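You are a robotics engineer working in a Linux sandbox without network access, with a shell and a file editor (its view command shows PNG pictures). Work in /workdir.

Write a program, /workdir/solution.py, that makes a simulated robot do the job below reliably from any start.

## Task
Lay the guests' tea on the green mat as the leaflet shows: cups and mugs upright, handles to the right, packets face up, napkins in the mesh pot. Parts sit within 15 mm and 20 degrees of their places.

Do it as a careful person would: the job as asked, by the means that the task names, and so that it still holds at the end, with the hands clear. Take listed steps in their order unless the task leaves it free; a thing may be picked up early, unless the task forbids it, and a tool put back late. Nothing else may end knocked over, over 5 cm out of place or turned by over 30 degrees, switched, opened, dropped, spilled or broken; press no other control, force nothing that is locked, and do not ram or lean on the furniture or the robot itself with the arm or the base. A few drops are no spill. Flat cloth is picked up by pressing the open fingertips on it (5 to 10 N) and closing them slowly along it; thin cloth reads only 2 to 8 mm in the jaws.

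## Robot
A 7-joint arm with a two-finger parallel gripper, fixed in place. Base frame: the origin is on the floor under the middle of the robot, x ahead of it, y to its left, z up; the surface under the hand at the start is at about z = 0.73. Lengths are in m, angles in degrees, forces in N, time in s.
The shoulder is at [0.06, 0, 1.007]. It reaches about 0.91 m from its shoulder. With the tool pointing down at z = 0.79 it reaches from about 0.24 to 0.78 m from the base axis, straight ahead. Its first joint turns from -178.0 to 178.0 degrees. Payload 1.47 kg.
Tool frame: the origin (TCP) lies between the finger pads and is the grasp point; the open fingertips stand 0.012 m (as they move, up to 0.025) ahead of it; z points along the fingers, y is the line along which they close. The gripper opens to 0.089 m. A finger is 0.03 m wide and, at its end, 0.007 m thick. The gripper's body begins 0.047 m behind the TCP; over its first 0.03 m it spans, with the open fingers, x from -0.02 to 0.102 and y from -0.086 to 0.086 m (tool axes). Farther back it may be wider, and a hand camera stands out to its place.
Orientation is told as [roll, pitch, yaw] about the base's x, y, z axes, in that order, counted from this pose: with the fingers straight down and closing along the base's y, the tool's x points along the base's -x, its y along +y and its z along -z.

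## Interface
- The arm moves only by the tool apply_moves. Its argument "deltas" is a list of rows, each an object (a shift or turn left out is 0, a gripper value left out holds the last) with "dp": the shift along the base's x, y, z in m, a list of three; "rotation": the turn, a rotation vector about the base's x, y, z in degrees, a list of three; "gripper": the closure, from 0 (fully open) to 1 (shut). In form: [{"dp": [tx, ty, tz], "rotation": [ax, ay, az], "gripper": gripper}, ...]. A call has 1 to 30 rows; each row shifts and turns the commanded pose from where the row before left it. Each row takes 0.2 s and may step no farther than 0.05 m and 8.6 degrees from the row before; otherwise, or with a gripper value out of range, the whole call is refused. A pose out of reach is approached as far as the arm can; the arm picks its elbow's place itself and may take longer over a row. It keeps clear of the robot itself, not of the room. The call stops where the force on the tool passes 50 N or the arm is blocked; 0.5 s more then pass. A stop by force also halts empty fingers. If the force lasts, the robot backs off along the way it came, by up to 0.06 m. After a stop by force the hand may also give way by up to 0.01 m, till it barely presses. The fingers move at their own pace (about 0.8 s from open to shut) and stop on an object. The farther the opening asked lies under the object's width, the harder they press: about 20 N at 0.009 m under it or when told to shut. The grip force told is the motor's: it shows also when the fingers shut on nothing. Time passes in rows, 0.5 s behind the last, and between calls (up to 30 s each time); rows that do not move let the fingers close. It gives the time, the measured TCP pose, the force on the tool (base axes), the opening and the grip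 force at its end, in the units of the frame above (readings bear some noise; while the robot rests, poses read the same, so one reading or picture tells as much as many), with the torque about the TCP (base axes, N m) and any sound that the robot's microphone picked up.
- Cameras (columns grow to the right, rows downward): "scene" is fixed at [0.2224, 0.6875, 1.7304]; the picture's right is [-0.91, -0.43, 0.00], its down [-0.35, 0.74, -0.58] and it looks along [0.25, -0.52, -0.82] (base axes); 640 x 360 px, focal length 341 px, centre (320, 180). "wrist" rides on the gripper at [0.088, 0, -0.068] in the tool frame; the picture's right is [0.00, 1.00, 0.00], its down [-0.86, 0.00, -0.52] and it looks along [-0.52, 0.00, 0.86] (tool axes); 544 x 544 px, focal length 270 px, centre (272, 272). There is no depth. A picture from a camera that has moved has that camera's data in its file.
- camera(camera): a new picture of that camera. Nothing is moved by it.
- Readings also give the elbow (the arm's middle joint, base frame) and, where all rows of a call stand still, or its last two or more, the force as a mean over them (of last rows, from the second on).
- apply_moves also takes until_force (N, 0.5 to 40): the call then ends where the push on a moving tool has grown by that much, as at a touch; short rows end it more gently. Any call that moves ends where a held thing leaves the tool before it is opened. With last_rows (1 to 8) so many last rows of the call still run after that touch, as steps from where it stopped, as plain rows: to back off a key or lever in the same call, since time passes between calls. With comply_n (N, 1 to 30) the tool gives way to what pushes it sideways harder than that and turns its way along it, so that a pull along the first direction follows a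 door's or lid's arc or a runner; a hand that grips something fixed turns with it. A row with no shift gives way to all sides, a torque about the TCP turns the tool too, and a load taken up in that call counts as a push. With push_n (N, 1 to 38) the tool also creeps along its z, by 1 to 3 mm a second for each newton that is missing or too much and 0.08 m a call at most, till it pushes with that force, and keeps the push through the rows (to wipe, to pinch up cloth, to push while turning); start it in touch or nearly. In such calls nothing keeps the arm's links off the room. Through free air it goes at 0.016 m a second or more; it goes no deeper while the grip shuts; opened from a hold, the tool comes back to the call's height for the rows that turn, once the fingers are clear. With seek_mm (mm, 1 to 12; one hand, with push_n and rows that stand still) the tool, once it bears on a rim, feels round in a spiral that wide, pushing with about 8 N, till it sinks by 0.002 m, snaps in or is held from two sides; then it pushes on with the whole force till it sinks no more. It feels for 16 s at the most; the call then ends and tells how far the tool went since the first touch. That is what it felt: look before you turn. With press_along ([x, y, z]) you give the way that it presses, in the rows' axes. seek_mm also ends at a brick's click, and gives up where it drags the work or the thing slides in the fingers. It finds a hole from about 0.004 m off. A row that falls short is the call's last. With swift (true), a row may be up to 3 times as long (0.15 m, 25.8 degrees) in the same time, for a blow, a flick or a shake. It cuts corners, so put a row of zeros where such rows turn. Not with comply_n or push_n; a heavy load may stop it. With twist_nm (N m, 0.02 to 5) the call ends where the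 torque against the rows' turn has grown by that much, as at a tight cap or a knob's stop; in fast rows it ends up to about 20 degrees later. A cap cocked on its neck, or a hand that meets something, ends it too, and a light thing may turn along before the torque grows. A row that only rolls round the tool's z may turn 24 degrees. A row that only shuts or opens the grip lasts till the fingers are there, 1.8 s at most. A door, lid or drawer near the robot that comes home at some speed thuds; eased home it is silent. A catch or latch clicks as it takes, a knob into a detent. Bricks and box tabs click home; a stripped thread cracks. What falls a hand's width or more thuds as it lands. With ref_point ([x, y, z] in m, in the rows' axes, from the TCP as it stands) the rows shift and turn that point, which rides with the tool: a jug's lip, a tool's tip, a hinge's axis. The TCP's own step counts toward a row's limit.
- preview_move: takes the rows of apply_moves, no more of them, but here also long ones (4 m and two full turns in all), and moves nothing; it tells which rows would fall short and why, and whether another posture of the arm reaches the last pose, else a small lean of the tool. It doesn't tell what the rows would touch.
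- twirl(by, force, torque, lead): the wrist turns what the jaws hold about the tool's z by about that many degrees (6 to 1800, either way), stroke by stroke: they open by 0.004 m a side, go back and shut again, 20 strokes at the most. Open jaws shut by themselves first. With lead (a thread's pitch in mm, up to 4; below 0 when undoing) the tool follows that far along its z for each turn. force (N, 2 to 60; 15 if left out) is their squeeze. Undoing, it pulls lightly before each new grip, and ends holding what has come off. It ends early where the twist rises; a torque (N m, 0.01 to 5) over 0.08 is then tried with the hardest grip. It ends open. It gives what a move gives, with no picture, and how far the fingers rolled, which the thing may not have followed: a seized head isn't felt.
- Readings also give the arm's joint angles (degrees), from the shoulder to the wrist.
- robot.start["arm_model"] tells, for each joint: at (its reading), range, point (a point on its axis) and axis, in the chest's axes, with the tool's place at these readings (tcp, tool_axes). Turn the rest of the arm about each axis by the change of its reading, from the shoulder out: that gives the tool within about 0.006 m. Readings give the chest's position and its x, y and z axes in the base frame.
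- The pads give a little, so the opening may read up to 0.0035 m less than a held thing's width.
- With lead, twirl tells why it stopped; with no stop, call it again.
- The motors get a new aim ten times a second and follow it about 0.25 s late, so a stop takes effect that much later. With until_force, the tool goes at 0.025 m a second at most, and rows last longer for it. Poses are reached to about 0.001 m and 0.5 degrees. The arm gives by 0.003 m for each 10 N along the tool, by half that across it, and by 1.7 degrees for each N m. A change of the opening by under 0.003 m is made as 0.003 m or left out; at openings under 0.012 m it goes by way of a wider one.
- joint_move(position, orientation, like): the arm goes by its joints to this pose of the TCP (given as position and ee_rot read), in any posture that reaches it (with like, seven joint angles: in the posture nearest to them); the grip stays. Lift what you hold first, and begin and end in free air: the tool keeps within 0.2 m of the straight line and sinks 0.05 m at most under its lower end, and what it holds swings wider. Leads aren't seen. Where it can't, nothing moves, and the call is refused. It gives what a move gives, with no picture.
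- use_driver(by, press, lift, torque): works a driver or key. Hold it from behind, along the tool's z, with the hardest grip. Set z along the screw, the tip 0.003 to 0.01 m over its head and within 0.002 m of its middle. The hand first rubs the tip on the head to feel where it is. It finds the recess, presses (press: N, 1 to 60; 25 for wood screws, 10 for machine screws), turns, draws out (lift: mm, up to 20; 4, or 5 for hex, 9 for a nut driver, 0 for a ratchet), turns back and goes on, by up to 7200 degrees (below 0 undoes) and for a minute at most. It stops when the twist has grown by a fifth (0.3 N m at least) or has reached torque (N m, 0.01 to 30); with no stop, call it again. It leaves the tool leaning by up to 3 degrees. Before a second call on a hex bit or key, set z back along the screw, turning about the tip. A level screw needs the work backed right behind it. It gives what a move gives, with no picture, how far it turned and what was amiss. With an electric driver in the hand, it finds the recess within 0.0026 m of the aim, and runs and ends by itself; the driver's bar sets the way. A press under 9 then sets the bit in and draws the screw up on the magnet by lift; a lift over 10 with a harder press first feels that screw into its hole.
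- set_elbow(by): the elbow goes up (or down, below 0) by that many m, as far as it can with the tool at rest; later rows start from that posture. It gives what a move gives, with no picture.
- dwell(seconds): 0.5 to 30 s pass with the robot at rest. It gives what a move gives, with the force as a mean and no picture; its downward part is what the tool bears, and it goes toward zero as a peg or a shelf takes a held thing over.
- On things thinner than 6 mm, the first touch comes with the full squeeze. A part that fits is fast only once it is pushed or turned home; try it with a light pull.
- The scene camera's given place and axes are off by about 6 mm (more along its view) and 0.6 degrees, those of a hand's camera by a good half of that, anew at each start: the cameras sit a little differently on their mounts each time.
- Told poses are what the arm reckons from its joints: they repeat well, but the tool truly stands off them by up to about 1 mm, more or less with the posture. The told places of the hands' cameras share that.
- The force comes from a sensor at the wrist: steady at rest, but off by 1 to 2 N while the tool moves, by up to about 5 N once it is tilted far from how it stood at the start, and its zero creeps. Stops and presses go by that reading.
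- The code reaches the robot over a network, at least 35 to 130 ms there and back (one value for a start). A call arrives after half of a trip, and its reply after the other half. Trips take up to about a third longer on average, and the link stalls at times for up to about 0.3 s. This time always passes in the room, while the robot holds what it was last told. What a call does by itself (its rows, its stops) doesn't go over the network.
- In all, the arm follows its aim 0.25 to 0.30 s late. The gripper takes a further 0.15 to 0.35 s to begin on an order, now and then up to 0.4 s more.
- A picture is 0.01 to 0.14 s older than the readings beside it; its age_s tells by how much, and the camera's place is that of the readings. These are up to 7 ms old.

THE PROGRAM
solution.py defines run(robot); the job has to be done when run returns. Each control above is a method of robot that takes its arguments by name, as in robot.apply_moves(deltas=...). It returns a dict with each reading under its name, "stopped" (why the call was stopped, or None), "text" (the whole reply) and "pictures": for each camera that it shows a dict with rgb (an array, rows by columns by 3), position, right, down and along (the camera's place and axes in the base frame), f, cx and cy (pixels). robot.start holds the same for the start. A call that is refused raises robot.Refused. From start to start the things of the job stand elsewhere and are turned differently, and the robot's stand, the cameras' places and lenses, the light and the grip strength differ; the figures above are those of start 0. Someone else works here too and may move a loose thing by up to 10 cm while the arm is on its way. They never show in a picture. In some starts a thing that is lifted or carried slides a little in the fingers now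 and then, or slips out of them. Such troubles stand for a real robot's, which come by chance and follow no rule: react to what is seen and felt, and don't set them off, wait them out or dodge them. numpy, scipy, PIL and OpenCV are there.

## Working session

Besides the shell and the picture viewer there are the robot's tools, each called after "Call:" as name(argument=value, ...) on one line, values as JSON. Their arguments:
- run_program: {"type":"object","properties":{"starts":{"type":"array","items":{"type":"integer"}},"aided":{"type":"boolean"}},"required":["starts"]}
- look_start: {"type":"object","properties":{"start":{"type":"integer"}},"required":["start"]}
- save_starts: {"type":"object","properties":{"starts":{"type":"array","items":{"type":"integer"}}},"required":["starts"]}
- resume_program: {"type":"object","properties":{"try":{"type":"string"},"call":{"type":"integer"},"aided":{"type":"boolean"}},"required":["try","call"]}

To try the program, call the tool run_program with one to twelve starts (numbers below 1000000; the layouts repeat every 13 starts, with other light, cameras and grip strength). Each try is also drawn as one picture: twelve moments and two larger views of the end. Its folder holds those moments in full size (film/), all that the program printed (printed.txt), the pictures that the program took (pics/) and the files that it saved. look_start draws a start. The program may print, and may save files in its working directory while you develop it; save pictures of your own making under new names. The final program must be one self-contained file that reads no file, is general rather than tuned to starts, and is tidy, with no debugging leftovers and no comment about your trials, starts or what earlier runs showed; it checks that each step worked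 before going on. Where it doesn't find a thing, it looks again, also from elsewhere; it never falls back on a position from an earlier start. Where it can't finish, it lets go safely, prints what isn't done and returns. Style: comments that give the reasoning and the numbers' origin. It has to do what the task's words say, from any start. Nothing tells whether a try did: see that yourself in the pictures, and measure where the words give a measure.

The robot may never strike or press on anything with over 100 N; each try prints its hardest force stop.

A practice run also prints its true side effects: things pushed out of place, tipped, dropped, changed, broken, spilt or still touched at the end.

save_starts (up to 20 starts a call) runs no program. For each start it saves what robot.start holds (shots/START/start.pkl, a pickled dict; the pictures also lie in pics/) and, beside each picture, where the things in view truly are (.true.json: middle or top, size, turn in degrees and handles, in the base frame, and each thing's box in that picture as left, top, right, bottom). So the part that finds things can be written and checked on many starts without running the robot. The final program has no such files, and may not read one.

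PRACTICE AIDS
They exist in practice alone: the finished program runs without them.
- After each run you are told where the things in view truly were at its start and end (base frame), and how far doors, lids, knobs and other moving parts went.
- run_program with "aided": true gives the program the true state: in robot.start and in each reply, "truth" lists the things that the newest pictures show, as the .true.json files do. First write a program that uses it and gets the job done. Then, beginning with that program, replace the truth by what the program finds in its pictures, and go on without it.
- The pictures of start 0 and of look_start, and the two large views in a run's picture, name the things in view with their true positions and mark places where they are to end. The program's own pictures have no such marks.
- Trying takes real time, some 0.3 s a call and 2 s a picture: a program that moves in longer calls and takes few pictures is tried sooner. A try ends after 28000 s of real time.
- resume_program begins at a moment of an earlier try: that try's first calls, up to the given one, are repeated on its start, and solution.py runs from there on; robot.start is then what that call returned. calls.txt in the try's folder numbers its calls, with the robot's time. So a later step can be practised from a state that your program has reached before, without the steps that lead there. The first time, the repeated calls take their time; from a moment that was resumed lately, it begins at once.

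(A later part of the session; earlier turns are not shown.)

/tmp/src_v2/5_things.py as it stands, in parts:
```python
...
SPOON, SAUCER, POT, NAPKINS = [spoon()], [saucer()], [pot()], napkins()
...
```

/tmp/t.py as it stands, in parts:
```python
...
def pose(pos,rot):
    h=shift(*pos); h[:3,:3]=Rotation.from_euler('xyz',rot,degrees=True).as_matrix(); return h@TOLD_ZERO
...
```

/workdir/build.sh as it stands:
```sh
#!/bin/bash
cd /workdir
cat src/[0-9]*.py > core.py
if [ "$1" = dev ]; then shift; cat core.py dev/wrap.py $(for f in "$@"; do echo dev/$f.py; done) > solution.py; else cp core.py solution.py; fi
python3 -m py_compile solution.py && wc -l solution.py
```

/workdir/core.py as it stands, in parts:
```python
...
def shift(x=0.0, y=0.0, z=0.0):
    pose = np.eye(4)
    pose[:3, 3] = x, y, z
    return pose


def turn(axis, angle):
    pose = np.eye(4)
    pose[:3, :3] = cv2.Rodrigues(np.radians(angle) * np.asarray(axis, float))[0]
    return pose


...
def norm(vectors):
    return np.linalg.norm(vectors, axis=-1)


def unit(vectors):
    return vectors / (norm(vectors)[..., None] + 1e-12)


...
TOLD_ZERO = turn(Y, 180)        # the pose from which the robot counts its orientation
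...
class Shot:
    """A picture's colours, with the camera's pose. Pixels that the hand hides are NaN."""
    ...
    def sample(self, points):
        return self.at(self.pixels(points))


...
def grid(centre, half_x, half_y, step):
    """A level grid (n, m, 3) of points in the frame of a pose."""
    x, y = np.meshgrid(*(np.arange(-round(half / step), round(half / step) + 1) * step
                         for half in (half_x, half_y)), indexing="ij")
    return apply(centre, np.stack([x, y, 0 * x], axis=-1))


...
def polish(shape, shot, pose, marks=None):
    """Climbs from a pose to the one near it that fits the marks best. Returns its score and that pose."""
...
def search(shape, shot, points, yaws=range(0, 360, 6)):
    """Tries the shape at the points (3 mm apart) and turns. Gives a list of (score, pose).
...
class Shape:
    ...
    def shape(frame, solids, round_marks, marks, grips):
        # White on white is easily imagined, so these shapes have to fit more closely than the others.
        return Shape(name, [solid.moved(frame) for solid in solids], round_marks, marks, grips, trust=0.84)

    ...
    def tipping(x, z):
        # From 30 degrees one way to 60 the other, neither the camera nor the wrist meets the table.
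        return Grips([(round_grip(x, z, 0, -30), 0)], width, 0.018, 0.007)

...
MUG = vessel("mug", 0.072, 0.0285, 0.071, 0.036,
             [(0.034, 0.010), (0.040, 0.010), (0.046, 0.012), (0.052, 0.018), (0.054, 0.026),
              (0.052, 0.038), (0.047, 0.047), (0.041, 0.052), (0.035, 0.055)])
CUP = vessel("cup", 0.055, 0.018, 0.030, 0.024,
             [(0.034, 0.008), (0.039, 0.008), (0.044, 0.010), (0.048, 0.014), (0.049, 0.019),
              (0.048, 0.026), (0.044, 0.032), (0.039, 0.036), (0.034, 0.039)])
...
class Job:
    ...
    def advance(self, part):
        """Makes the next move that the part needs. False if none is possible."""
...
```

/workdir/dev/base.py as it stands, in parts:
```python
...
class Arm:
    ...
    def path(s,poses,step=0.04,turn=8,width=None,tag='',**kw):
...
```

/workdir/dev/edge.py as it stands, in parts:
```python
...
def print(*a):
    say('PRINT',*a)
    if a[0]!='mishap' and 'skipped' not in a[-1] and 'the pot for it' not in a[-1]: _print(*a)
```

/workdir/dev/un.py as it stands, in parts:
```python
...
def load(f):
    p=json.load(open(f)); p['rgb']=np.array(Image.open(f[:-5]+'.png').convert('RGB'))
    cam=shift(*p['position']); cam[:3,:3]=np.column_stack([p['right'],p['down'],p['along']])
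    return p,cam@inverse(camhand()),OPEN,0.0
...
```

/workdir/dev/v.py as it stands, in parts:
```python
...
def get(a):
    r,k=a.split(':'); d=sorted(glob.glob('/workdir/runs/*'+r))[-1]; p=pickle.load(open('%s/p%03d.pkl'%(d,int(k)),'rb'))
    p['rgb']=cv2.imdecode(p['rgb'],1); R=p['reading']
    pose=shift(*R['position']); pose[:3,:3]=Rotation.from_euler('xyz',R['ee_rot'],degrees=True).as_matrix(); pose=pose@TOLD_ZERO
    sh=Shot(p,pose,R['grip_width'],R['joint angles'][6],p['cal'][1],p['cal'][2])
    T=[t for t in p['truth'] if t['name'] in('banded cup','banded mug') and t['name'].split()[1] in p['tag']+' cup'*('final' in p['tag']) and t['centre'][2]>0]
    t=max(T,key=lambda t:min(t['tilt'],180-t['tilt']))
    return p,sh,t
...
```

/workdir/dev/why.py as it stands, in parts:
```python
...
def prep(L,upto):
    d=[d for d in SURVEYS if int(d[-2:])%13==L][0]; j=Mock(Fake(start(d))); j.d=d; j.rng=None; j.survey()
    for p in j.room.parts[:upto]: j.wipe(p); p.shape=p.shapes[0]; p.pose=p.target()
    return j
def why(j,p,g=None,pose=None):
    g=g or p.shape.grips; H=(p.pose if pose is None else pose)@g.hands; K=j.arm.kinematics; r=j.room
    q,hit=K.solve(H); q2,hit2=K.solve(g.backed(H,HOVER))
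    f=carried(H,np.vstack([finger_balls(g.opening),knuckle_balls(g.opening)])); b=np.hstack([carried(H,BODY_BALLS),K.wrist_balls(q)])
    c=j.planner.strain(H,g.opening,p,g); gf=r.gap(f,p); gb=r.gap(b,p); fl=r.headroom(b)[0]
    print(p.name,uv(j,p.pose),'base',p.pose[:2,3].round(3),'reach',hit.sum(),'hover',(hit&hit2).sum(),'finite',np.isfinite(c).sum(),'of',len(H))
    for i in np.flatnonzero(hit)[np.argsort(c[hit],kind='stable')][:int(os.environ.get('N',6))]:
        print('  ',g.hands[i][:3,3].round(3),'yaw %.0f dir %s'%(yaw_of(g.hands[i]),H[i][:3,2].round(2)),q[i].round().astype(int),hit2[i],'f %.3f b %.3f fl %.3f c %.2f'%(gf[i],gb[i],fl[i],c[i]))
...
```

```bash
cd /workdir; cat dev/mock.py; cat dev/all.sh; cat dev/stuck.py; nproc
```

```text
# kinematic mock: python3 dev/mock.py [-v] [-j seed] layouts...
import sys,time,warnings,os,copy; sys.path.insert(0,'/workdir/dev'); warnings.simplefilter('ignore')
from data import *
import core
class Fake:
    Refused=RuntimeError
    def __init__(s,st):
        s.start=st; s.K=Kinematics(st); s.q=np.array(st['joint angles'],float); s.aim=pose_of(st); s.w=OPEN; s.obj=0; s.rows=s.calls=0; s.min6=99; s.max3=0
    def rep(s):
        s.calls+=1; p=s.K.forward(s.q[None])[0][0]
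        return {'position':p[:3,3].tolist(),'ee_rot':Rotation.from_matrix((p@inverse(TOLD_ZERO))[:3,:3]).as_euler('xyz',degrees=True).tolist(),'joint angles':s.q.tolist(),'grip_width':s.w,'grasp_force':0,'stopped':None}
    def step(s):
        for _ in range(4):
            t,p,a=s.K.forward(s.q[None]); t,p,a=t[0],p[0],a[0]
            e=np.r_[s.aim[:3,3]-t[:3,3],.25*Rotation.from_matrix(s.aim[:3,:3]@t[:3,:3].T).as_rotvec()]
            J=np.hstack([np.cross(a,t[:3,3]-p),.25*a]).T
            s.q=np.clip(s.q+np.clip(np.degrees(J.T@np.linalg.solve(J@J.T+1e-4*np.eye(6),e)),-10,10),s.K.low-6,s.K.high+6)
        s.min6=min(s.min6,s.q[5]); s.max3=max(s.max3,abs(s.q[2]))
    def apply_moves(s,deltas,until_force=None,**k):
        assert 1<=len(deltas)<=30
        for r in deltas:
            s.rows+=1
            if 'gripper' in r: s.w=max(OPEN*(1-r['gripper']),s.obj); continue
            assert norm(np.array(r['dp']))<.05 and norm(np.array(r.setdefault('rotation',[0,0,0])))<8.6,r
            a=turn(r['rotation'],1.)@s.aim; a[:3,3]=s.aim[:3,3]+r['dp']; s.aim=a; s.step()
        return s.rep()
    def set_elbow(s,by): s.q=s.K.refine(s.aim[None],s.q[None],12)[0][0]; return s.rep()
    def joint_move(s,position,orientation,like):
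        s.aim=pose_of({'position':position,'ee_rot':orientation}); s.q=s.K.refine(s.aim[None],np.array([like]),12)[0][0]; return s.rep()
core.print=print
V='-v' in sys.argv
def uv(j,p): q=inverse(j.room.mat)@p; return '(%.2f %.2f %.0f)'%(*q[:2,3],bearing(q[:,0]) if abs(q[2,0])<.5 else bearing(-q[:,2]))
class Mock(Job):
    def survey(s):
        c='/tmp/room_%s.pkl'%s.d[-2:]
        mat,S=survey(s.d,[0,4,5,6,7,8])
        s.room=Room(mat); s.planner=Planner(s.arm,s.room); s.home=viewing(mat[:3,3],bearing(mat[:,0]),0,.4); s.arm.change_posture(s.home)
        r=s.room
        if os.path.exists(c):
            r.fixtures,r.votes,ps=pickle.load(open(c,'rb')); r._measure()
            for p,(i,q) in zip(r.parts,ps): p.shape,p.pose,p.lost=p.shapes[i],q,False
        else:
            s.real=True; s.map_room(S); s.real=False
            pickle.dump((r.fixtures,r.votes,[(p.shapes.index(p.shape),p.pose) for p in r.parts]),open(c,'wb'))
        s.log=[]; s.pics=0
        if s.rng is not None:
            for p in r.parts:
                if s.rng.random()<.5: s.jump(p)
    def jump(s,p):
        r=s.room
        for _ in range(50):
            a=s.rng.uniform(0,360); d=s.rng.uniform(.04,.1); q=shift(*(d*turn(Z,a)[:3,0]))@p.pose@turn(Z,s.rng.uniform(-25,25))
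            pts=apply(q,p.shape.balls[:,:3])
            if min(x.distance(pts).min() for x in r.solids(p))>.01 and r.lookup(r.top.astype(float),pts).min()>.9 and norm(q[:2,3])<.8 and (p.name in('cup','mug') or r.lookup(r.free,pts).min()>0): s.wipe(p); p.pose=q; return
    def wipe(s,p): pass
    def touch(s,goal,force):
        if not s.held and force<=2.5: goal=shift(z=.005 if force==2 else .008)@goal; Job.touch(s,goal,force); return True
        return Job.touch(s,goal,force)
    def draw(s,p):
        a=uv(s,p.pose); r=Job.draw(s,p)
        if r: s.log.append('DRAW %s %s -> %s %s'%(p.name,a,uv(s,p.pose),s.arm.joints.round())); core.print('draw')
        return r
    real=False
    def recover(s): core.print('mishap',str(sys.exc_info()[1])); Job.recover(s)
    def shoot(s): s.pics+=1
    def finds(s,part,shot,points):
        if s.real: return Job.finds(s,part,shot,points)
        return [(1,part.shape,part.pose)]
    def shows(s,*a): return True
    def face_down(s,*a): return False
    def seize(s,part,grips,hand):
        s.robot.obj=grips.width; Job.seize(s,part,grips,hand); s.robot.obj=0; s.wipe(part)
        q=s.arm.joints
        s.log.append('%s%d %s lean%.0f'%(part.name[:6],(part.shapes+[part.shape]).index(part.shape),uv(s,part.pose),np.degrees(np.arccos(-hand[2,2])))+(' q%s'%q.round().astype(int).tolist() if V else ''))
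    def drive(s,path):
        if s.held:
            P=s.held[0]; B=apply(np.array(path)@inverse(s.held[2]),P.shape.balls[:,:3])[...,2].min(axis=1)-s.room.table
            s.carry=' h %.0f/%.0f/%.0f n%d'%(1e3*B[:8].max(),1e3*B.mean(),1e3*B.max(),len(B)); s.H+=B.tolist(); s.H0.append(B[:8].max())
            s.tracks.append((P.name,(np.array(path)@inverse(s.held[2]))[:,:3,3],B))
        Job.drive(s,path)
    H=[];H0=[];tracks=[]
    def deliver(s,t):
        Job.deliver(s,t); s.log[-1]+=' -> '+uv(s,t)+s.carry+(' q%s'%s.arm.joints.round().astype(int).tolist() if V else '')
_note=Room.note; Room.note=lambda s,shot: shot is None or _note(s,shot)
def one(d,seed=None):
    msgs=[]; core.print=lambda *a:msgs.append(' '.join(a))
    f=Fake(start(d)); j=Mock(f); j.d=d; j.rng=None if seed is None else np.random.default_rng(seed*100+int(d[-2:])); t=time.time()
    try: msgs+=j.work()
    except Mishap as e: msgs.append('FATAL %s'%e)
    from collections import Counter
    print('L%d seed %s grips %d pics %d rows %d calls %d min6 %.0f max3 %.0f h0 %.0f h %.0f/%.0f t %.0f'%(int(d[-2:])%13,seed,len(j.log),j.pics,f.rows,f.calls,f.min6,f.max3,1e3*np.mean(j.H0),1e3*np.mean(j.H),1e3*np.percentile(j.H,90),time.time()-t),dict(Counter(msgs)),[p.name+uv(j,p.pose) for p in j.room.parts if not p.within(*PASSABLE)],flush=True)
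    if V: print('\n'.join('   '+l for l in j.log))
    im=np.zeros((500,800,3),np.uint8); im[:]=(40,40,40); r=j.room
    def px(p): q=apply(inverse(r.mat),np.atleast_2d(p)); return np.column_stack([480-q[:,1]*700,330-q[:,0]*700]).astype(np.int32)
    for c in px(r.cells[r.top]): cv2.circle(im,tuple(c.tolist()),1,(40,60,90),-1)
    for c in px(r.cells[r.top&(r.free==0)]): cv2.circle(im,tuple(c.tolist()),1,(110,110,110),-1)
    for so in r.solids():
        if so.reach<.5: cv2.polylines(im,[cv2.convexHull(px(skin(so)[:,:3]))],True,(255,255,255),1)
    for n,T,B in j.tracks:
        q=px(T)
        for a,b,h in zip(q,q[1:],B[1:]): cv2.line(im,tuple(a.tolist()),tuple(b.tolist()),(0,255,0) if h<.04 else (0,255,255) if h<.07 else (0,128,255) if h<.1 else (0,0,255),1)
    cv2.imwrite('/tmp/track%d.png'%(int(d[-2:])%13),im)
    return j
if __name__=='__main__':
    a=[x for x in sys.argv[1:] if x!='-v']; seed=None
    if a and a[0]=='-j': seed=int(a[1]); a=a[2:]
    for d in SURVEYS:
        if not a or str(int(d[-2:])%13) in a: one(d,seed)
#!/bin/bash
cd /workdir; export OMP_NUM_THREADS=1 OPENBLAS_NUM_THREADS=1
J=""; if [ "$1" = -j ]; then J="-j $2"; shift 2; fi
echo ${@:-0 1 2 3 4 5 6 7 8 9 10 11 12} | tr ' ' '\n' | xargs -P2 -I{} sh -c "timeout 400 python3 dev/mock.py $J {} 2>&1 | tail -3" | sed 's/; looking again//g' | cut -c1-330
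import sys; sys.argv=sys.argv[:1]; sys.path.insert(0,'/workdir/dev')
from mock import *
d=[d for d in SURVEYS if int(d[-2:])%13==1][0]
f=Fake(start(d)); j=Mock(f); j.d=d; j.rng=None; j.survey()
s=pickle.load(open('/workdir/runs/040_start144/state.pkl','rb'))
for p in j.room.parts[:-2]: p.shape,p.pose=p.shapes[0],p.place
f.q=np.array(s['joint angles']); f.aim=pose_of(s); j.arm._read(f.rep()); j.arm.aim=j.arm.pose
print('route home',j.planner.route(j.home) is not None)
t=time.time(); j.view(j.room.parts[-3].pose[:3,3],.25); print('viewed',j.arm.joints.round(),time.time()-t)
2
```

```bash
cd /workdir; for r in 156 157; do grep -B7 "mishap.*arm stopped" runs/047_start$r/log.txt | cut -c1-210; echo ======; done | head -90
```

```text
  #301 set_e n0 t553 p[0.3385, -0.2711, 0.9017] F[-0.4, -0.4, 0.1] w0.0748/0 q[-21, -16, -21, 146, -17, 43, -61]  
  #302 apply n12 t556 p[0.3967, -0.2834, 0.8564] F[-0.3, -0.6, -0.3] w0.0748/0 q[-17, 1, -13, 140, -48, 40, -69]  
  #303 pic 37 fetch mug
  #304 apply n4 u t560 p[0.3968, -0.2835, 0.7883] F[-0.2, -0.7, -0.3] w0.0748/0 q[-17, 12, -15, 139, -56, 31, -59]  
  #305 apply n7 u t562 p[0.3964, -0.2839, 0.7759] F[-0.1, -0.3, -0.1] w0.0748/0 q[-17, 14, -15, 139, -58, 30, -57]  
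  #306 apply n1 g t563 p[0.3963, -0.284, 0.7761] F[-0.7, -0.5, 0.3] w0.0580/28 q[-17, 14, -15, 139, -58, 30, -57]  
  #307 apply n8 t565 p[0.4232, -0.2772, 0.8403] F[0.0, -0.8, -0.2] w0.0420/0 q[-16, 8, -12, 133, -39, 42, -67] stopped in row 5: the held thing left the tool; the commanded pose is now the measured one 
PRINT mishap fetch mug | the arm stopped (stopped in row 5: the held thing left the t
--
  #988 set_e n0 t1808 p[0.4451, 0.4269, 0.8672] F[-0.1, -0.8, 0.2] w0.0748/0 q[49, 34, 11, 88, -31, 73, -26]  
  #989 apply n10 t1810 p[0.459, 0.4365, 0.8561] F[-0.3, -0.6, 0.1] w0.0748/0 q[49, 41, 13, 78, -35, 80, -49]  
  #990 pic 115 fetch cup
  #991 apply n4 u t1814 p[0.4592, 0.4363, 0.7874] F[-0.2, -0.5, 0.2] w0.0748/0 q[49, 47, 12, 80, -37, 73, -46]  
  #992 apply n7 u t1816 p[0.4591, 0.4363, 0.7757] F[-0.2, -0.6, 0.2] w0.0748/0 q[49, 48, 12, 80, -37, 72, -45]  
  #993 apply n1 g t1817 p[0.4592, 0.4364, 0.7759] F[0.3, -0.3, 0.6] w0.0568/28 q[49, 48, 12, 80, -37, 72, -45]  
  #994 apply n11 t1819 p[0.4479, 0.4192, 0.8395] F[-0.3, -0.3, 0.1] w0.0420/0 q[46, 37, 14, 88, -35, 73, -49] stopped in row 5: the held thing left the tool; the commanded pose is now the measured one 
PRINT mishap fetch cup | the arm stopped (stopped in row 5: the held thing left the t
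--
  #1064 set_e n0 t1954 p[0.4681, 0.4461, 0.8532] F[0.1, -0.6, -0.1] w0.0728/0 q[31, 34, 20, 91, -14, 57, -78]  
  #1065 pic 125 fetch cup
  #1066 apply n4 u t1957 p[0.4679, 0.4457, 0.7848] F[-0.1, -1.0, -0.1] w0.0728/0 q[32, 40, 19, 94, -16, 49, -76]  
  #1067 apply n7 u t1959 p[0.4679, 0.4458, 0.7723] F[0.2, -0.8, -0.1] w0.0728/0 q[32, 41, 19, 94, -17, 48, -76]  
  #1068 apply n1 g t1960 p[0.4679, 0.4459, 0.7728] F[0.2, -0.6, 0.4] w0.0547/28 q[32, 41, 19, 94, -17, 48, -76]  
DELIVER (-0.041 -0.365 -0.004 0)
  #1069 apply n11 t1965 p[0.4629, 0.3404, 0.8345] F[0.3, -0.8, -0.1] w0.0356/1 q[28, 21, 13, 114, -6, 46, -41] stopped in row 11: the held thing left the tool; the commanded pose is now the measured one 
PRINT mishap fetch cup | the arm stopped (stopped in row 11: the held thing left the 
--
  #1256 apply n8 t2331 p[0.6022, -0.3044, 0.8538] F[-0.2, -0.9, 0.2] w0.0848/0 q[-27, 36, -3, 86, 2, 58, -78]  
  #1257 pic 147 fetch cup
  #1258 apply n4 u t2334 p[0.6028, -0.3048, 0.7862] F[-0.1, -0.7, 0.1] w0.0848/0 q[-28, 42, -2, 88, 2, 50, -78]  
  #1259 apply n7 u t2336 p[0.6021, -0.3043, 0.7737] F[-0.2, -0.8, 0.0] w0.0848/0 q[-28, 43, -2, 88, 2, 49, -78]  
  #1260 apply n1 g t2338 p[0.6024, -0.3046, 0.7742] F[-0.3, -0.6, 0.3] w0.0552/28 q[-28, 43, -2, 88, 2, 49, -78]  
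DELIVER (-0.065 -0.437 -0.004 -135)
  #1261 apply n12 t2340 p[0.4673, -0.3279, 0.8322] F[-0.1, -1.0, 0.0] w0.0420/0 q[-34, 20, -5, 115, 2, 45, -87] stopped in row 10: the held thing left the tool; the commanded pose is now the measured one 
PRINT mishap fetch cup | the arm stopped (stopped in row 10: the held thing left the 
======
  #129 apply n12 t237 p[0.4305, 0.3545, 0.8588] F[0.2, 0.2, 0.0] w0.0747/0 q[25, 17, 20, 116, -7, 49, 52]  
  #130 set_e n0 t238 p[0.4303, 0.3548, 0.8592] F[0.2, 0.2, -0.1] w0.0747/0 q[25, 17, 20, 116, -7, 49, 52]  
  #131 pic 20 fetch mug
  #132 apply n4 u t241 p[0.43, 0.3546, 0.791] F[0.1, 0.4, 0.0] w0.0747/0 q[26, 24, 18, 118, -11, 40, 54]  
  #133 apply n7 u t243 p[0.4299, 0.3549, 0.7789] F[0.1, 0.3, 0.0] w0.0747/0 q[27, 26, 17, 118, -12, 38, 55]  
  #134 apply n1 g t245 p[0.4298, 0.3548, 0.779] F[0.1, 0.2, 0.2] w0.0580/25 q[27, 25, 18, 118, -12, 38, 55]  
  #135 apply n10 t247 p[0.4283, 0.3332, 0.8462] F[0.0, 0.2, 0.2] w0.0416/0 q[23, 15, 20, 120, -7, 46, 48] stopped in row 5: the held thing left the tool; the commanded pose is now the measured one 
PRINT mishap fetch mug | the arm stopped (stopped in row 5: the held thing left the t
--
  #333 apply n9 t621 p[0.5459, 0.5054, 0.8531] F[0.2, 0.5, 0.4] w0.0888/0 q[37, 59, 21, 48, -19, 76, -38]  
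  #334 set_e n0 t622 p[0.5459, 0.5054, 0.8533] F[0.4, 0.5, 0.3] w0.0888/0 q[37, 59, 21, 48, -19, 76, -38]  
  #335 pic 45 fetch mug
  #336 apply n4 u t625 p[0.5461, 0.5059, 0.7851] F[0.5, 0.7, 0.4] w0.0888/0 q[36, 63, 20, 52, -20, 68, -37]  
  #337 apply n7 u t627 p[0.5464, 0.5057, 0.7735] F[0.4, 0.4, 0.3] w0.0888/0 q[36, 64, 20, 52, -20, 66, -37]  
  #338 apply n1 g t628 p[0.5466, 0.5056, 0.7737] F[1.1, 0.6, 0.6] w0.0720/25 q[36, 64, 20, 52, -20, 67, -37]  
  #339 apply n11 t633 p[0.5006, 0.428, 0.8392] F[0.2, 1.0, 0.2] w0.0568/0 q[20, 34, 26, 97, -12, 46, -36] stopped in row 9: the held thing left the tool; the commanded pose is now the measured one 
PRINT mishap fetch mug | the arm stopped (stopped in row 9: the held thing left the t
--
  #493 apply n9 t928 p[0.4362, -0.3297, 0.8588] F[1.0, 0.8, 0.1] w0.0757/0 q[-28, 14, -14, 119, 4, 48, 17]  
  #494 pic 63 fetch mug
  #495 apply n4 u t931 p[0.4361, -0.3297, 0.791] F[1.0, 0.8, 0.3] w0.0757/0 q[-28, 22, -13, 121, 8, 38, 15]  
  #496 apply n7 u t933 p[0.4363, -0.3296, 0.7791] F[1.1, 0.8, 0.4] w0.0757/0 q[-28, 23, -13, 121, 8, 36, 15]  
  #497 apply n1 g t935 p[0.4364, -0.3297, 0.7793] F[1.2, 0.6, 0.5] w0.0580/26 q[-28, 23, -13, 121, 8, 36, 15]  
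DELIVER (0.085 0.166 0.000 -90)
  #498 apply n11 t937 p[0.4263, -0.2327, 0.8282] F[0.9, 0.6, 0.2] w0.0416/0 q[-24, 6, -8, 135, 1, 39, -4] stopped in row 8: the held thing left the tool; the commanded pose is now the measured one 
PRINT mishap fetch mug | the arm stopped (stopped in row 8: the held thing left the t
--
  #661 apply n10 t1239 p[0.6053, 0.1773, 0.8606] F[0.7, 0.9, -0.7] w0.0720/25 q[36, 28, -22, 100, 12, 55, 10]  
  #662 set_e n0 t1240 p[0.6052, 0.1775, 0.8604] F[0.8, 0.8, -0.5] w0.0720/25 q[36, 28, -22, 100, 12, 55, 10]  
  #663 apply n10 t1242 p[0.4736, -0.0354, 0.8603] F[0.8, 0.9, -0.5] w0.0720/25 q[26, -1, -31, 137, -1, 44, -4]  
  #664 set_e n0 t1243 p[0.4739, -0.0353, 0.8604] F[0.8, 1.0, -0.5] w0.0720/24 q[27, -1, -31, 137, -1, 44, -4]  
  #665 apply n10 t1246 p[0.4588, -0.24, 0.8418] F[0.6, 0.9, -0.5] w0.0720/25 q[14, 14, -46, 127, 14, 44, -41]  
  #666 set_e n0 t1246 p[0.4587, -0.2397, 0.842] F[0.6, 0.9, -0.5] w0.0720/25 q[14, 14, -46, 127, 14, 44, -41]  
  #667 apply n9 t1249 p[0.5052, -0.3653, 0.8426] F[1.2, 1.2, 0.3] w0.0559/0 q[-7, 34, -39, 99, 25, 56, -56] stopped in row 9: the held thing left the tool; the commanded pose is now the measured one 
PRINT mishap fetch pot | the arm stopped (stopped in row 9: the held thing left the t
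======
```

```bash
cd /workdir; for r in 153 154 155 157; do echo $r; grep -B3 "mishap.*no grip" runs/047_start$r/log.txt | grep -v "#" | grep -v finds| grep "LOOK cup" | cut -c1-110 | uniq -w 22; done; python3 dev/v.py 5 153:127 154:107 155:83 155:104 157:112
```

```text
153
LOOK cup 2 (0.145 0.521 -0.004 -2) ERR [ 17.2 -12.1] dyaw -89 tilt 88 foot 0.706
LOOK cup 2 (0.146 0.520 -0.004 -3) ERR [ 17.9 -12.7] dyaw -90 tilt 88 foot 0.706
LOOK cup 2 (0.145 0.521 -0.004 -1) ERR [ 17.1 -11.7] dyaw -88 tilt 88 foot 0.706
LOOK cup 2 (0.146 0.521 -0.004 -1) ERR [ 17.4 -11.9] dyaw -88 tilt 88 foot 0.706
LOOK cup 2 (0.145 0.521 -0.004 -2) ERR [ 16.9 -11.9] dyaw -89 tilt 88 foot 0.706
154
155
LOOK cup 2 (0.090 0.633 -0.004 113) ERR [-15.3  13.1] dyaw 90 tilt 88 foot 0.706
LOOK cup 2 (0.091 0.632 -0.004 114) ERR [-14.6  12.9] dyaw 91 tilt 88 foot 0.706
LOOK cup 2 (0.090 0.633 -0.004 113) ERR [-15.4  13.6] dyaw 90 tilt 88 foot 0.706
LOOK cup 2 (0.091 0.633 -0.004 114) ERR [-14.3  13. ] dyaw 91 tilt 88 foot 0.706
LOOK cup 2 (0.090 0.633 -0.004 111) ERR [-15.7  13.7] dyaw 89 tilt 88 foot 0.706
157
LOOK cup 2 (-0.018 0.499 -0.004 25) ERR [10.5 16.7] dyaw 90 tilt 88 foot 0.719
LOOK cup 2 (-0.017 0.500 -0.004 24) ERR [11.7 17.8] dyaw 88 tilt 88 foot 0.719
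LOOK cup 2 (-0.017 0.499 -0.004 23) ERR [11.8 17. ] dyaw 87 tilt 88 foot 0.719
LOOK cup 2 (-0.017 0.501 -0.004 20) ERR [12.1 17.4] dyaw 86 tilt 88 foot 0.719
LOOK cup 2 (-0.018 0.499 -0.004 24) ERR [11.5 16. ] dyaw 90 tilt 88 foot 0.719
LOOK cup 2 (-0.017 0.501 -0.004 21) ERR [12.7 17.9] dyaw 87 tilt 88 foot 0.719
LOOK cup 2 (-0.016 0.499 -0.004 22) ERR [13.  15.9] dyaw 88 tilt 88 foot 0.719
LOOK cup 2 (-0.017 0.502 -0.004 21) ERR [12.3 18.1] dyaw 87 tilt 88 foot 0.719
```

View /workdir/view/s.png

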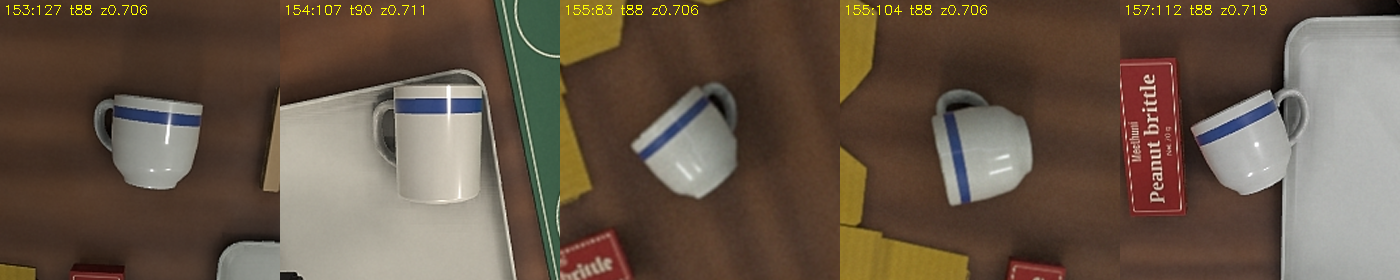

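```bash
cd /workdir; ./build.sh dev hooks edge >/dev/null; grep -B3 "mishap.*no grip" runs/047_start154/log.txt | head -8 | cut -c1-200; cat > dev/fallen.py <<'EOF'
import sys; sys.path.insert(0,'/workdir/dev')
from why import *
for L,u,v,y in ((10,.145,.521,-2),(12,.09,.633,113),(1,-.018,.499,24)):
    j=prep(L,7); p=j.room.parts[7]; p.shape=CUP[2]; p.pose=j.room.mat@shift(u,v,-.004)@turn(Z,y)
    print('=== L',L, 'out',norm((p.pose[:3,3]-j.arm.kinematics.shoulder)[:2]).round(3))
    for g in (p.shape.tipping[0],p.shape.grips,p.shape.spare_grips): why(j,p,g)
    print('advance',j.advance(p),j.log)
EOF
N=3 python3 dev/fallen.py
```

```text
  finds [(0.96, 2, '(0.044 0.264 -0.004 -17)')]
LOOK mug 2 (0.044 0.264 -0.004 -17) ERR [ 20.3 -19.6] dyaw -93 tilt 90 foot 0.711
DRAW mug False
PRINT mishap look mug | no grip on it can be reached
--
  finds [(0.97, 2, '(0.044 0.265 -0.004 -15)'), (0.87, 2, '(0.042 0.258 -0.004 -16)')]
LOOK mug 2 (0.044 0.265 -0.004 -15) ERR [ 20.7 -19.2] dyaw -91 tilt 90 foot 0.711
DRAW mug False
=== L 10 out 0.756
cup (0.14 0.52 -2) base [0.571 0.557] reach 0 hover 0 finite 0 of 1
cup (0.14 0.52 -2) base [0.571 0.557] reach 0 hover 0 finite 0 of 2
cup (0.14 0.52 -2) base [0.571 0.557] reach 0 hover 0 finite 0 of 2
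advance False []
=== L 12 out 0.768
cup (0.09 0.63 113) base [0.516 0.618] reach 0 hover 0 finite 0 of 1
cup (0.09 0.63 113) base [0.516 0.618] reach 0 hover 0 finite 0 of 2
cup (0.09 0.63 113) base [0.516 0.618] reach 0 hover 0 finite 0 of 2
advance False []
=== L 1 out 0.637
cup (-0.02 0.50 24) base [0.409 0.533] reach 0 hover 0 finite 0 of 1
cup (-0.02 0.50 24) base [0.409 0.533] reach 2 hover 2 finite 2 of 2
   [-0.02   0.     0.043] yaw 90 dir [ 0.  0. -1.] [ 58  42   0  89   0  49 -56] True f 0.033 b 0.049 fl 0.090 c 0.00
   [-0.02   0.     0.043] yaw -90 dir [-0. -0. -1.] [ 58  42   0  89   0  49 124] True f 0.033 b 0.049 fl 0.090 c 0.21
cup (-0.02 0.50 24) base [0.409 0.533] reach 2 hover 2 finite 2 of 2
   [-0.016  0.     0.043] yaw 0 dir [ 0. -0. -1.] [58 43  0 88  0 49 34] True f 0.050 b 0.050 fl 0.090 c 0.00
   [-0.016 -0.     0.043] yaw 180 dir [-0.  0. -1.] [  58   43    0   88    0   49 -146] True f 0.050 b 0.048 fl 0.090 c 0.35
advance True ['cup2 (-0.02 0.50 24) lean0 -> (-0.07 -0.36 -30) h 61/56/61 n55']
```

```bash
cd /workdir; cat > dev/onsaucer.py <<'EOF'
import sys,glob,pickle,warnings,random; sys.path.insert(0,'/workdir/dev'); warnings.simplefilter('ignore')
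from v import *
def shot(p):
    p['rgb']=cv2.imdecode(p['rgb'],1); R=p['reading']
    pose=shift(*R['position']); pose[:3,:3]=Rotation.from_euler('xyz',R['ee_rot'],degrees=True).as_matrix(); pose=pose@TOLD_ZERO
    return Shot(p,pose,R['grip_width'],R['joint angles'][6],p['cal'][1],p['cal'][2])
F=[f for f in glob.glob('/workdir/runs/0[34]*/p*.pkl')]; random.seed(int(sys.argv[1])); random.shuffle(F); n=0
S=[(k+str(i),s) for k,V in(('c',CUP),('m',MUG)) for i,s in enumerate(V+V[0].propped)]
best={}
for f in F:
    p=pickle.load(open(f,'rb'))
    if not p.get('truth') or p['cal'][0] is None or 'fetch' in p['tag']: continue
    T=p['truth']; sh=None
    for t in T:
        if t['name']!='banded saucer': continue
        c=np.array(t['centre'],float)
        if any(norm((np.array(o['centre'])-c)[:2])<.09 for o in T if o['name'] in('banded cup','banded mug')): continue
        sh=sh or shot(p); c[2]=p['cal'][0][2,3]+.003
        if unit(sh.pose[:3,3]-c)[2]<.6 or not np.isfinite(sh.sample(c[None,None])).all(): continue
        pts=grid(shift(*c),.05,.05,.003).reshape(-1,3); n+=1
        for k,s in S:
            for sc,po in search(s,sh,pts): best.setdefault(k,[]).append((round(float(sc),2),f[-15:-4]))
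    if n>150: break
print(n)
for k,v in best.items(): print(k,sorted(v)[::-1][:4])
EOF
export OMP_NUM_THREADS=1 OPENBLAS_NUM_THREADS=1; ls runs | tr '\n' ' ' | cut -c1-600; (timeout 550 python3 dev/onsaucer.py 1 > /tmp/o1 & timeout 550 python3 dev/onsaucer.py 2 > /tmp/o2; wait); cat /tmp/o1 /tmp/o2
```

```text
002_start1 003_start1 004_start1 005_start1 006_start1 007_start1 008_start3 010_start19 011_start13 011_start14 011_start15 011_start16 011_start17 011_start18 011_start20 011_start21 011_start22 011_start23 011_start24 011_start25 012_start16 013_start16 014_start16 015_start16 015_start17 016_start13 016_start19 016_start20 016_start21 016_start22 016_start24 017_start27 017_start28 017_start31 017_start32 017_start34 017_start36 017_start38 018_start13 018_start16 018_start17 019_start13 019_start17 020_start39 020_start40 020_start41 020_start42 020_start43 020_start44 020_start45 020_staTraceback (most recent call last):
  File "/workdir/dev/onsaucer.py", line 18, in <module>
    sh=sh or shot(p); c[2]=p['cal'][0][2,3]+.003
             ~~~~^^^
  File "/workdir/dev/onsaucer.py", line 6, in shot
    return Shot(p,pose,R['grip_width'],R['joint angles'][6],p['cal'][1],p['cal'][2])
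  File "/workdir/core.py", line 397, in __init__
    self.correct(errors)
    ~~~~~~~~~~~~^^^^^^^^
  File "/workdir/core.py", line 413, in correct
    self.pose = self.wrist @ turn((*errors[6:], 0), 1.0) @ inverse(self.wrist) @ self.told @ nudge(errors[:6])
                             ~~~~^^^^^^^^^^^^^^^^^^^^^^^
  File "/workdir/core.py", line 37, in turn
    pose[:3, :3] = cv2.Rodrigues(np.radians(angle) * np.asarray(axis, float))[0]
                   ~~~~~~~~~~~~~^^^^^^^^^^^^^^^^^^^^^^^^^^^^^^^^^^^^^^^^^^^^^
cv2.error: OpenCV(4.12.0) /io/opencv/modules/calib3d/src/calibration_base.cpp:131: error: (-2:Unspecified error) in function 'void cv::Rodrigues(cv::InputArray, cv::OutputArray, cv::OutputArray)'
> Input matrix must be 1x3 or 3x1 for a rotation vector, or 3x3 for a rotation matrix:
>     '((srcSz == Size(3, 1) || srcSz == Size(1, 3)) && srccn == 1) || (srcSz == Size(1, 1) && srccn == 3) || (srcSz == Size(3, 3) && srccn == 1)'
> where
>     'srcSz' is [1 x 1]

Traceback (most recent call last):
  File "/workdir/dev/onsaucer.py", line 18, in <module>
    sh=sh or shot(p); c[2]=p['cal'][0][2,3]+.003
             ~~~~^^^
  File "/workdir/dev/onsaucer.py", line 6, in shot
    return Shot(p,pose,R['grip_width'],R['joint angles'][6],p['cal'][1],p['cal'][2])
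  File "/workdir/core.py", line 397, in __init__
    self.correct(errors)
    ~~~~~~~~~~~~^^^^^^^^
  File "/workdir/core.py", line 413, in correct
    self.pose = self.wrist @ turn((*errors[6:], 0), 1.0) @ inverse(self.wrist) @ self.told @ nudge(errors[:6])
                             ~~~~^^^^^^^^^^^^^^^^^^^^^^^
  File "/workdir/core.py", line 37, in turn
    pose[:3, :3] = cv2.Rodrigues(np.radians(angle) * np.asarray(axis, float))[0]
                   ~~~~~~~~~~~~~^^^^^^^^^^^^^^^^^^^^^^^^^^^^^^^^^^^^^^^^^^^^^
cv2.error: OpenCV(4.12.0) /io/opencv/modules/calib3d/src/calibration_base.cpp:131: error: (-2:Unspecified error) in function 'void cv::Rodrigues(cv::InputArray, cv::OutputArray, cv::OutputArray)'
> Input matrix must be 1x3 or 3x1 for a rotation vector, or 3x3 for a rotation matrix:
>     '((srcSz == Size(3, 1) || srcSz == Size(1, 3)) && srccn == 1) || (srcSz == Size(1, 1) && srccn == 3) || (srcSz == Size(3, 3) && srccn == 1)'
> where
>     'srcSz' is [1 x 1]
```

```bash
cd /workdir; sed -i "s/or 'fetch' in p\['tag'\]: continue/or 'fetch' in p['tag'] or len(p['cal'][1])!=8: continue/" dev/onsaucer.py
export OMP_NUM_THREADS=1 OPENBLAS_NUM_THREADS=1; (timeout 550 python3 dev/onsaucer.py 1 > /tmp/o1 & timeout 550 python3 dev/onsaucer.py 2 > /tmp/o2; wait); cat /tmp/o1 /tmp/o2
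```

```text
151
c0 [(0.72, 'art155/p028'), (0.69, 'art157/p016'), (0.69, 'art153/p043'), (0.68, 'art157/p012')]
c1 [(0.8, 'art158/p012'), (0.77, 'art154/p233'), (0.76, 'art155/p097'), (0.75, 'art158/p080')]
c2 [(0.86, 'art158/p035'), (0.83, 'art158/p067'), (0.83, 'art154/p009'), (0.82, 'art158/p131')]
c3 [(0.86, 'art158/p011'), (0.82, 'art158/p255'), (0.82, 'art158/p018'), (0.81, 'art158/p266')]
c4 [(0.84, 'art158/p011'), (0.8, 'art158/p020'), (0.79, 'art158/p473'), (0.78, 'art158/p340')]
c5 [(0.86, 'art158/p473'), (0.85, 'art158/p255'), (0.85, 'art158/p196'), (0.84, 'art158/p398')]
c6 [(0.87, 'art154/p245'), (0.87, 'art154/p009'), (0.86, 'art158/p473'), (0.86, 'art158/p129')]
c7 [(0.86, 'art158/p448'), (0.86, 'art158/p427'), (0.86, 'art158/p404'), (0.86, 'art158/p215')]
c8 [(0.81, 'art158/p065'), (0.81, 'art158/p035'), (0.81, 'art158/p012'), (0.81, 'art157/p257')]
c9 [(0.83, 'art158/p131'), (0.81, 'art158/p131'), (0.8, 'art158/p164'), (0.8, 'art158/p131')]
c10 [(0.78, 'art157/p016'), (0.78, 'art157/p012'), (0.78, 'art155/p028'), (0.78, 'art153/p004')]
c11 [(0.76, 'art158/p012'), (0.75, 'art158/p018'), (0.75, 'art156/p102'), (0.75, 'art155/p028')]
c12 [(0.77, 'art155/p028'), (0.75, 'art154/p009'), (0.71, 'art158/p062'), (0.7, 'art158/p012')]
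m0 [(0.69, 'art153/p043'), (0.66, 'art154/p130'), (0.66, 'art153/p199'), (0.66, 'art153/p188')]
m1 [(0.9, 'art157/p012'), (0.88, 'art157/p016'), (0.86, 'art155/p028'), (0.86, 'art155/p028')]
m2 [(0.89, 'art158/p035'), (0.84, 'art158/p012'), (0.83, 'art158/p018'), (0.83, 'art158/p012')]
m3 [(0.88, 'art158/p012'), (0.87, 'art158/p266'), (0.86, 'art158/p255'), (0.86, 'art158/p018')]
m4 [(0.89, 'art158/p011'), (0.85, 'art158/p020'), (0.82, 'art158/p266'), (0.81, 'art158/p255')]
m5 [(0.86, 'art158/p398'), (0.86, 'art158/p196'), (0.85, 'art158/p266'), (0.84, 'art158/p340')]
m6 [(0.87, 'art158/p255'), (0.87, 'art154/p186'), (0.86, 'art158/p154'), (0.86, 'art157/p177')]
m7 [(0.88, 'art158/p154'), (0.87, 'art158/p266'), (0.87, 'art154/p186'), (0.86, 'art158/p255')]
m8 [(0.86, 'art154/p257'), (0.85, 'tart96/p045'), (0.85, 'art158/p012'), (0.84, 'art156/p121')]
m9 [(0.89, 'art156/p058'), (0.87, 'art158/p113'), (0.87, 'art156/p040'), (0.86, 'tart96/p045')]
m10 [(0.87, 'art156/p036'), (0.86, 'art158/p193'), (0.86, 'art158/p062'), (0.86, 'art157/p064')]
m11 [(0.82, 'art158/p282'), (0.82, 'art158/p193'), (0.82, 'art155/p028'), (0.81, 'art158/p374')]
m12 [(0.75, 'art158/p230'), (0.75, 'art158/p164'), (0.75, 'art155/p028'), (0.74, 'art158/p164')]Traceback (most recent call last):
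  File "/workdir/dev/onsaucer.py", line 12, in <module>
    if not p.get('truth') or p['cal'][0] is None or 'fetch' in p['tag'] or len(p['cal'][1])!=8: continue
           ^^^^^
AttributeError: 'list' object has no attribute 'get'
```

```bash
cd /workdir; cat > dev/sc.py <<'EOF'
import sys,warnings; sys.path.insert(0,'/workdir/dev'); warnings.simplefilter('ignore')
from v import *
for a in sys.argv[1:]:
    p,sh,t=get(a); V={'cup':CUP,'mug':MUG}[t['name'].split()[1]]; out=[]
    sa=[o for o in p['truth'] if o['name']=='banded saucer' and norm((np.array(o['centre'])-t['centre'])[:2])<.07]
    for rise in (0,.005,.01):
        c=np.array(t['centre'],float); c[2]=p['cal'][0][2,3]-.004+rise; pts=grid(shift(*c),.06,.06,.003).reshape(-1,3)
        f=sorted([(sc,i,norm((po[:3,3]-c)[:2])) for i,s in enumerate(V+V[0].propped) for sc,po in search(s,sh,pts)])[::-1]
        out.append(' '.join('%.2f#%d@%.0f'%(x[0],x[1],1e3*x[2]) for x in f[:2]))
    ss=['%.2f'%polish(SAUCER[0],sh,shift(*o['centre'][:2],o['foot_top_z'][0]))[0] for o in sa]
    print(a,t['name'][7:],'tilt %.0f up %.3f'%(t['tilt'],t['foot_top_z'][0]-p['cal'][0][2,3]+.004),'|'.join(out),'saucer',ss)
EOF
python3 dev/sc.py 153:56 153:57 153:58 153:59 158:177 158:178 158:179 154:268 154:269 154:270 154:23 154:24 154:25 158:45 158:46 158:47 158:126 158:127 157:118 157:119 157:120; python3 dev/v.py 4 153:56 158:177 154:268 154:23 158:45 158:126 157:118 154:135
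```

```text
153:56 cup tilt 176 up 0.007 0.95#1@15 0.86#8@45|0.96#1@15 0.89#8@39|0.96#1@14 0.88#9@46 saucer ['0.98']
153:57 cup tilt 176 up 0.007 0.88#1@6 0.86#11@58|0.90#1@9 0.87#7@20|0.93#1@13 0.88#7@18 saucer ['0.96']
153:58 cup tilt 176 up 0.007 0.97#1@17 0.85#8@43|0.98#1@16 0.85#8@42|0.98#1@15 0.98#1@15 saucer ['1.00']
153:59 cup tilt 176 up 0.007 0.97#1@11 0.83#9@55|0.98#1@12 0.84#9@56|0.98#1@13 0.84#9@46 saucer ['0.97']
158:177 cup tilt 176 up 0.008 0.97#1@10 0.86#9@38|0.98#1@10 0.86#9@38|0.99#1@10 0.85#9@44 saucer ['0.96']
158:178 cup tilt 176 up 0.008 0.88#8@23 0.87#1@9|0.89#2@20 0.88#8@20|0.92#2@17 0.88#8@17 saucer ['0.95']
158:179 cup tilt 176 up 0.008 0.96#1@14 0.86#8@45|0.97#1@13 0.87#8@43|0.97#1@11 0.86#8@36 saucer ['0.97']
154:268 cup tilt 60 up -0.011 0.95#6@11 0.94#8@49|0.95#6@11 0.93#5@8|0.95#6@11 0.94#5@9 saucer ['0.95']
154:269 cup tilt 60 up -0.011 0.93#7@14 0.92#6@12|0.95#7@12 0.94#6@11|0.96#7@10 0.93#6@9 saucer ['0.97']
154:270 cup tilt 60 up -0.011 0.96#6@11 0.92#9@49|0.94#6@12 0.91#9@50|0.95#6@11 0.91#9@50 saucer ['0.91']
154:23 mug tilt 67 up -0.012 || saucer []
154:24 mug tilt 67 up -0.012 || saucer []
154:25 mug tilt 67 up -0.012 || saucer []
158:45 mug tilt 90 up -0.753 || saucer []
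158:46 mug tilt 90 up -0.753 0.45#1@92|0.47#1@89 0.36#1@79|0.47#1@83 saucer []
158:47 mug tilt 90 up -0.753 || saucer []
158:126 cup tilt 180 up 0.004 0.74#3@67 0.69#3@62|0.64#1@31 0.61#2@65|0.64#0@51 0.62#1@46 saucer []
158:127 cup tilt 180 up 0.004 0.85#1@10 0.75#12@35|0.86#1@8 0.74#12@34|0.87#1@8 0.70#12@36 saucer []
157:118 cup tilt 88 up -0.011 || saucer []
157:119 cup tilt 88 up -0.011 || saucer []
157:120 cup tilt 88 up -0.011 || saucer []
```

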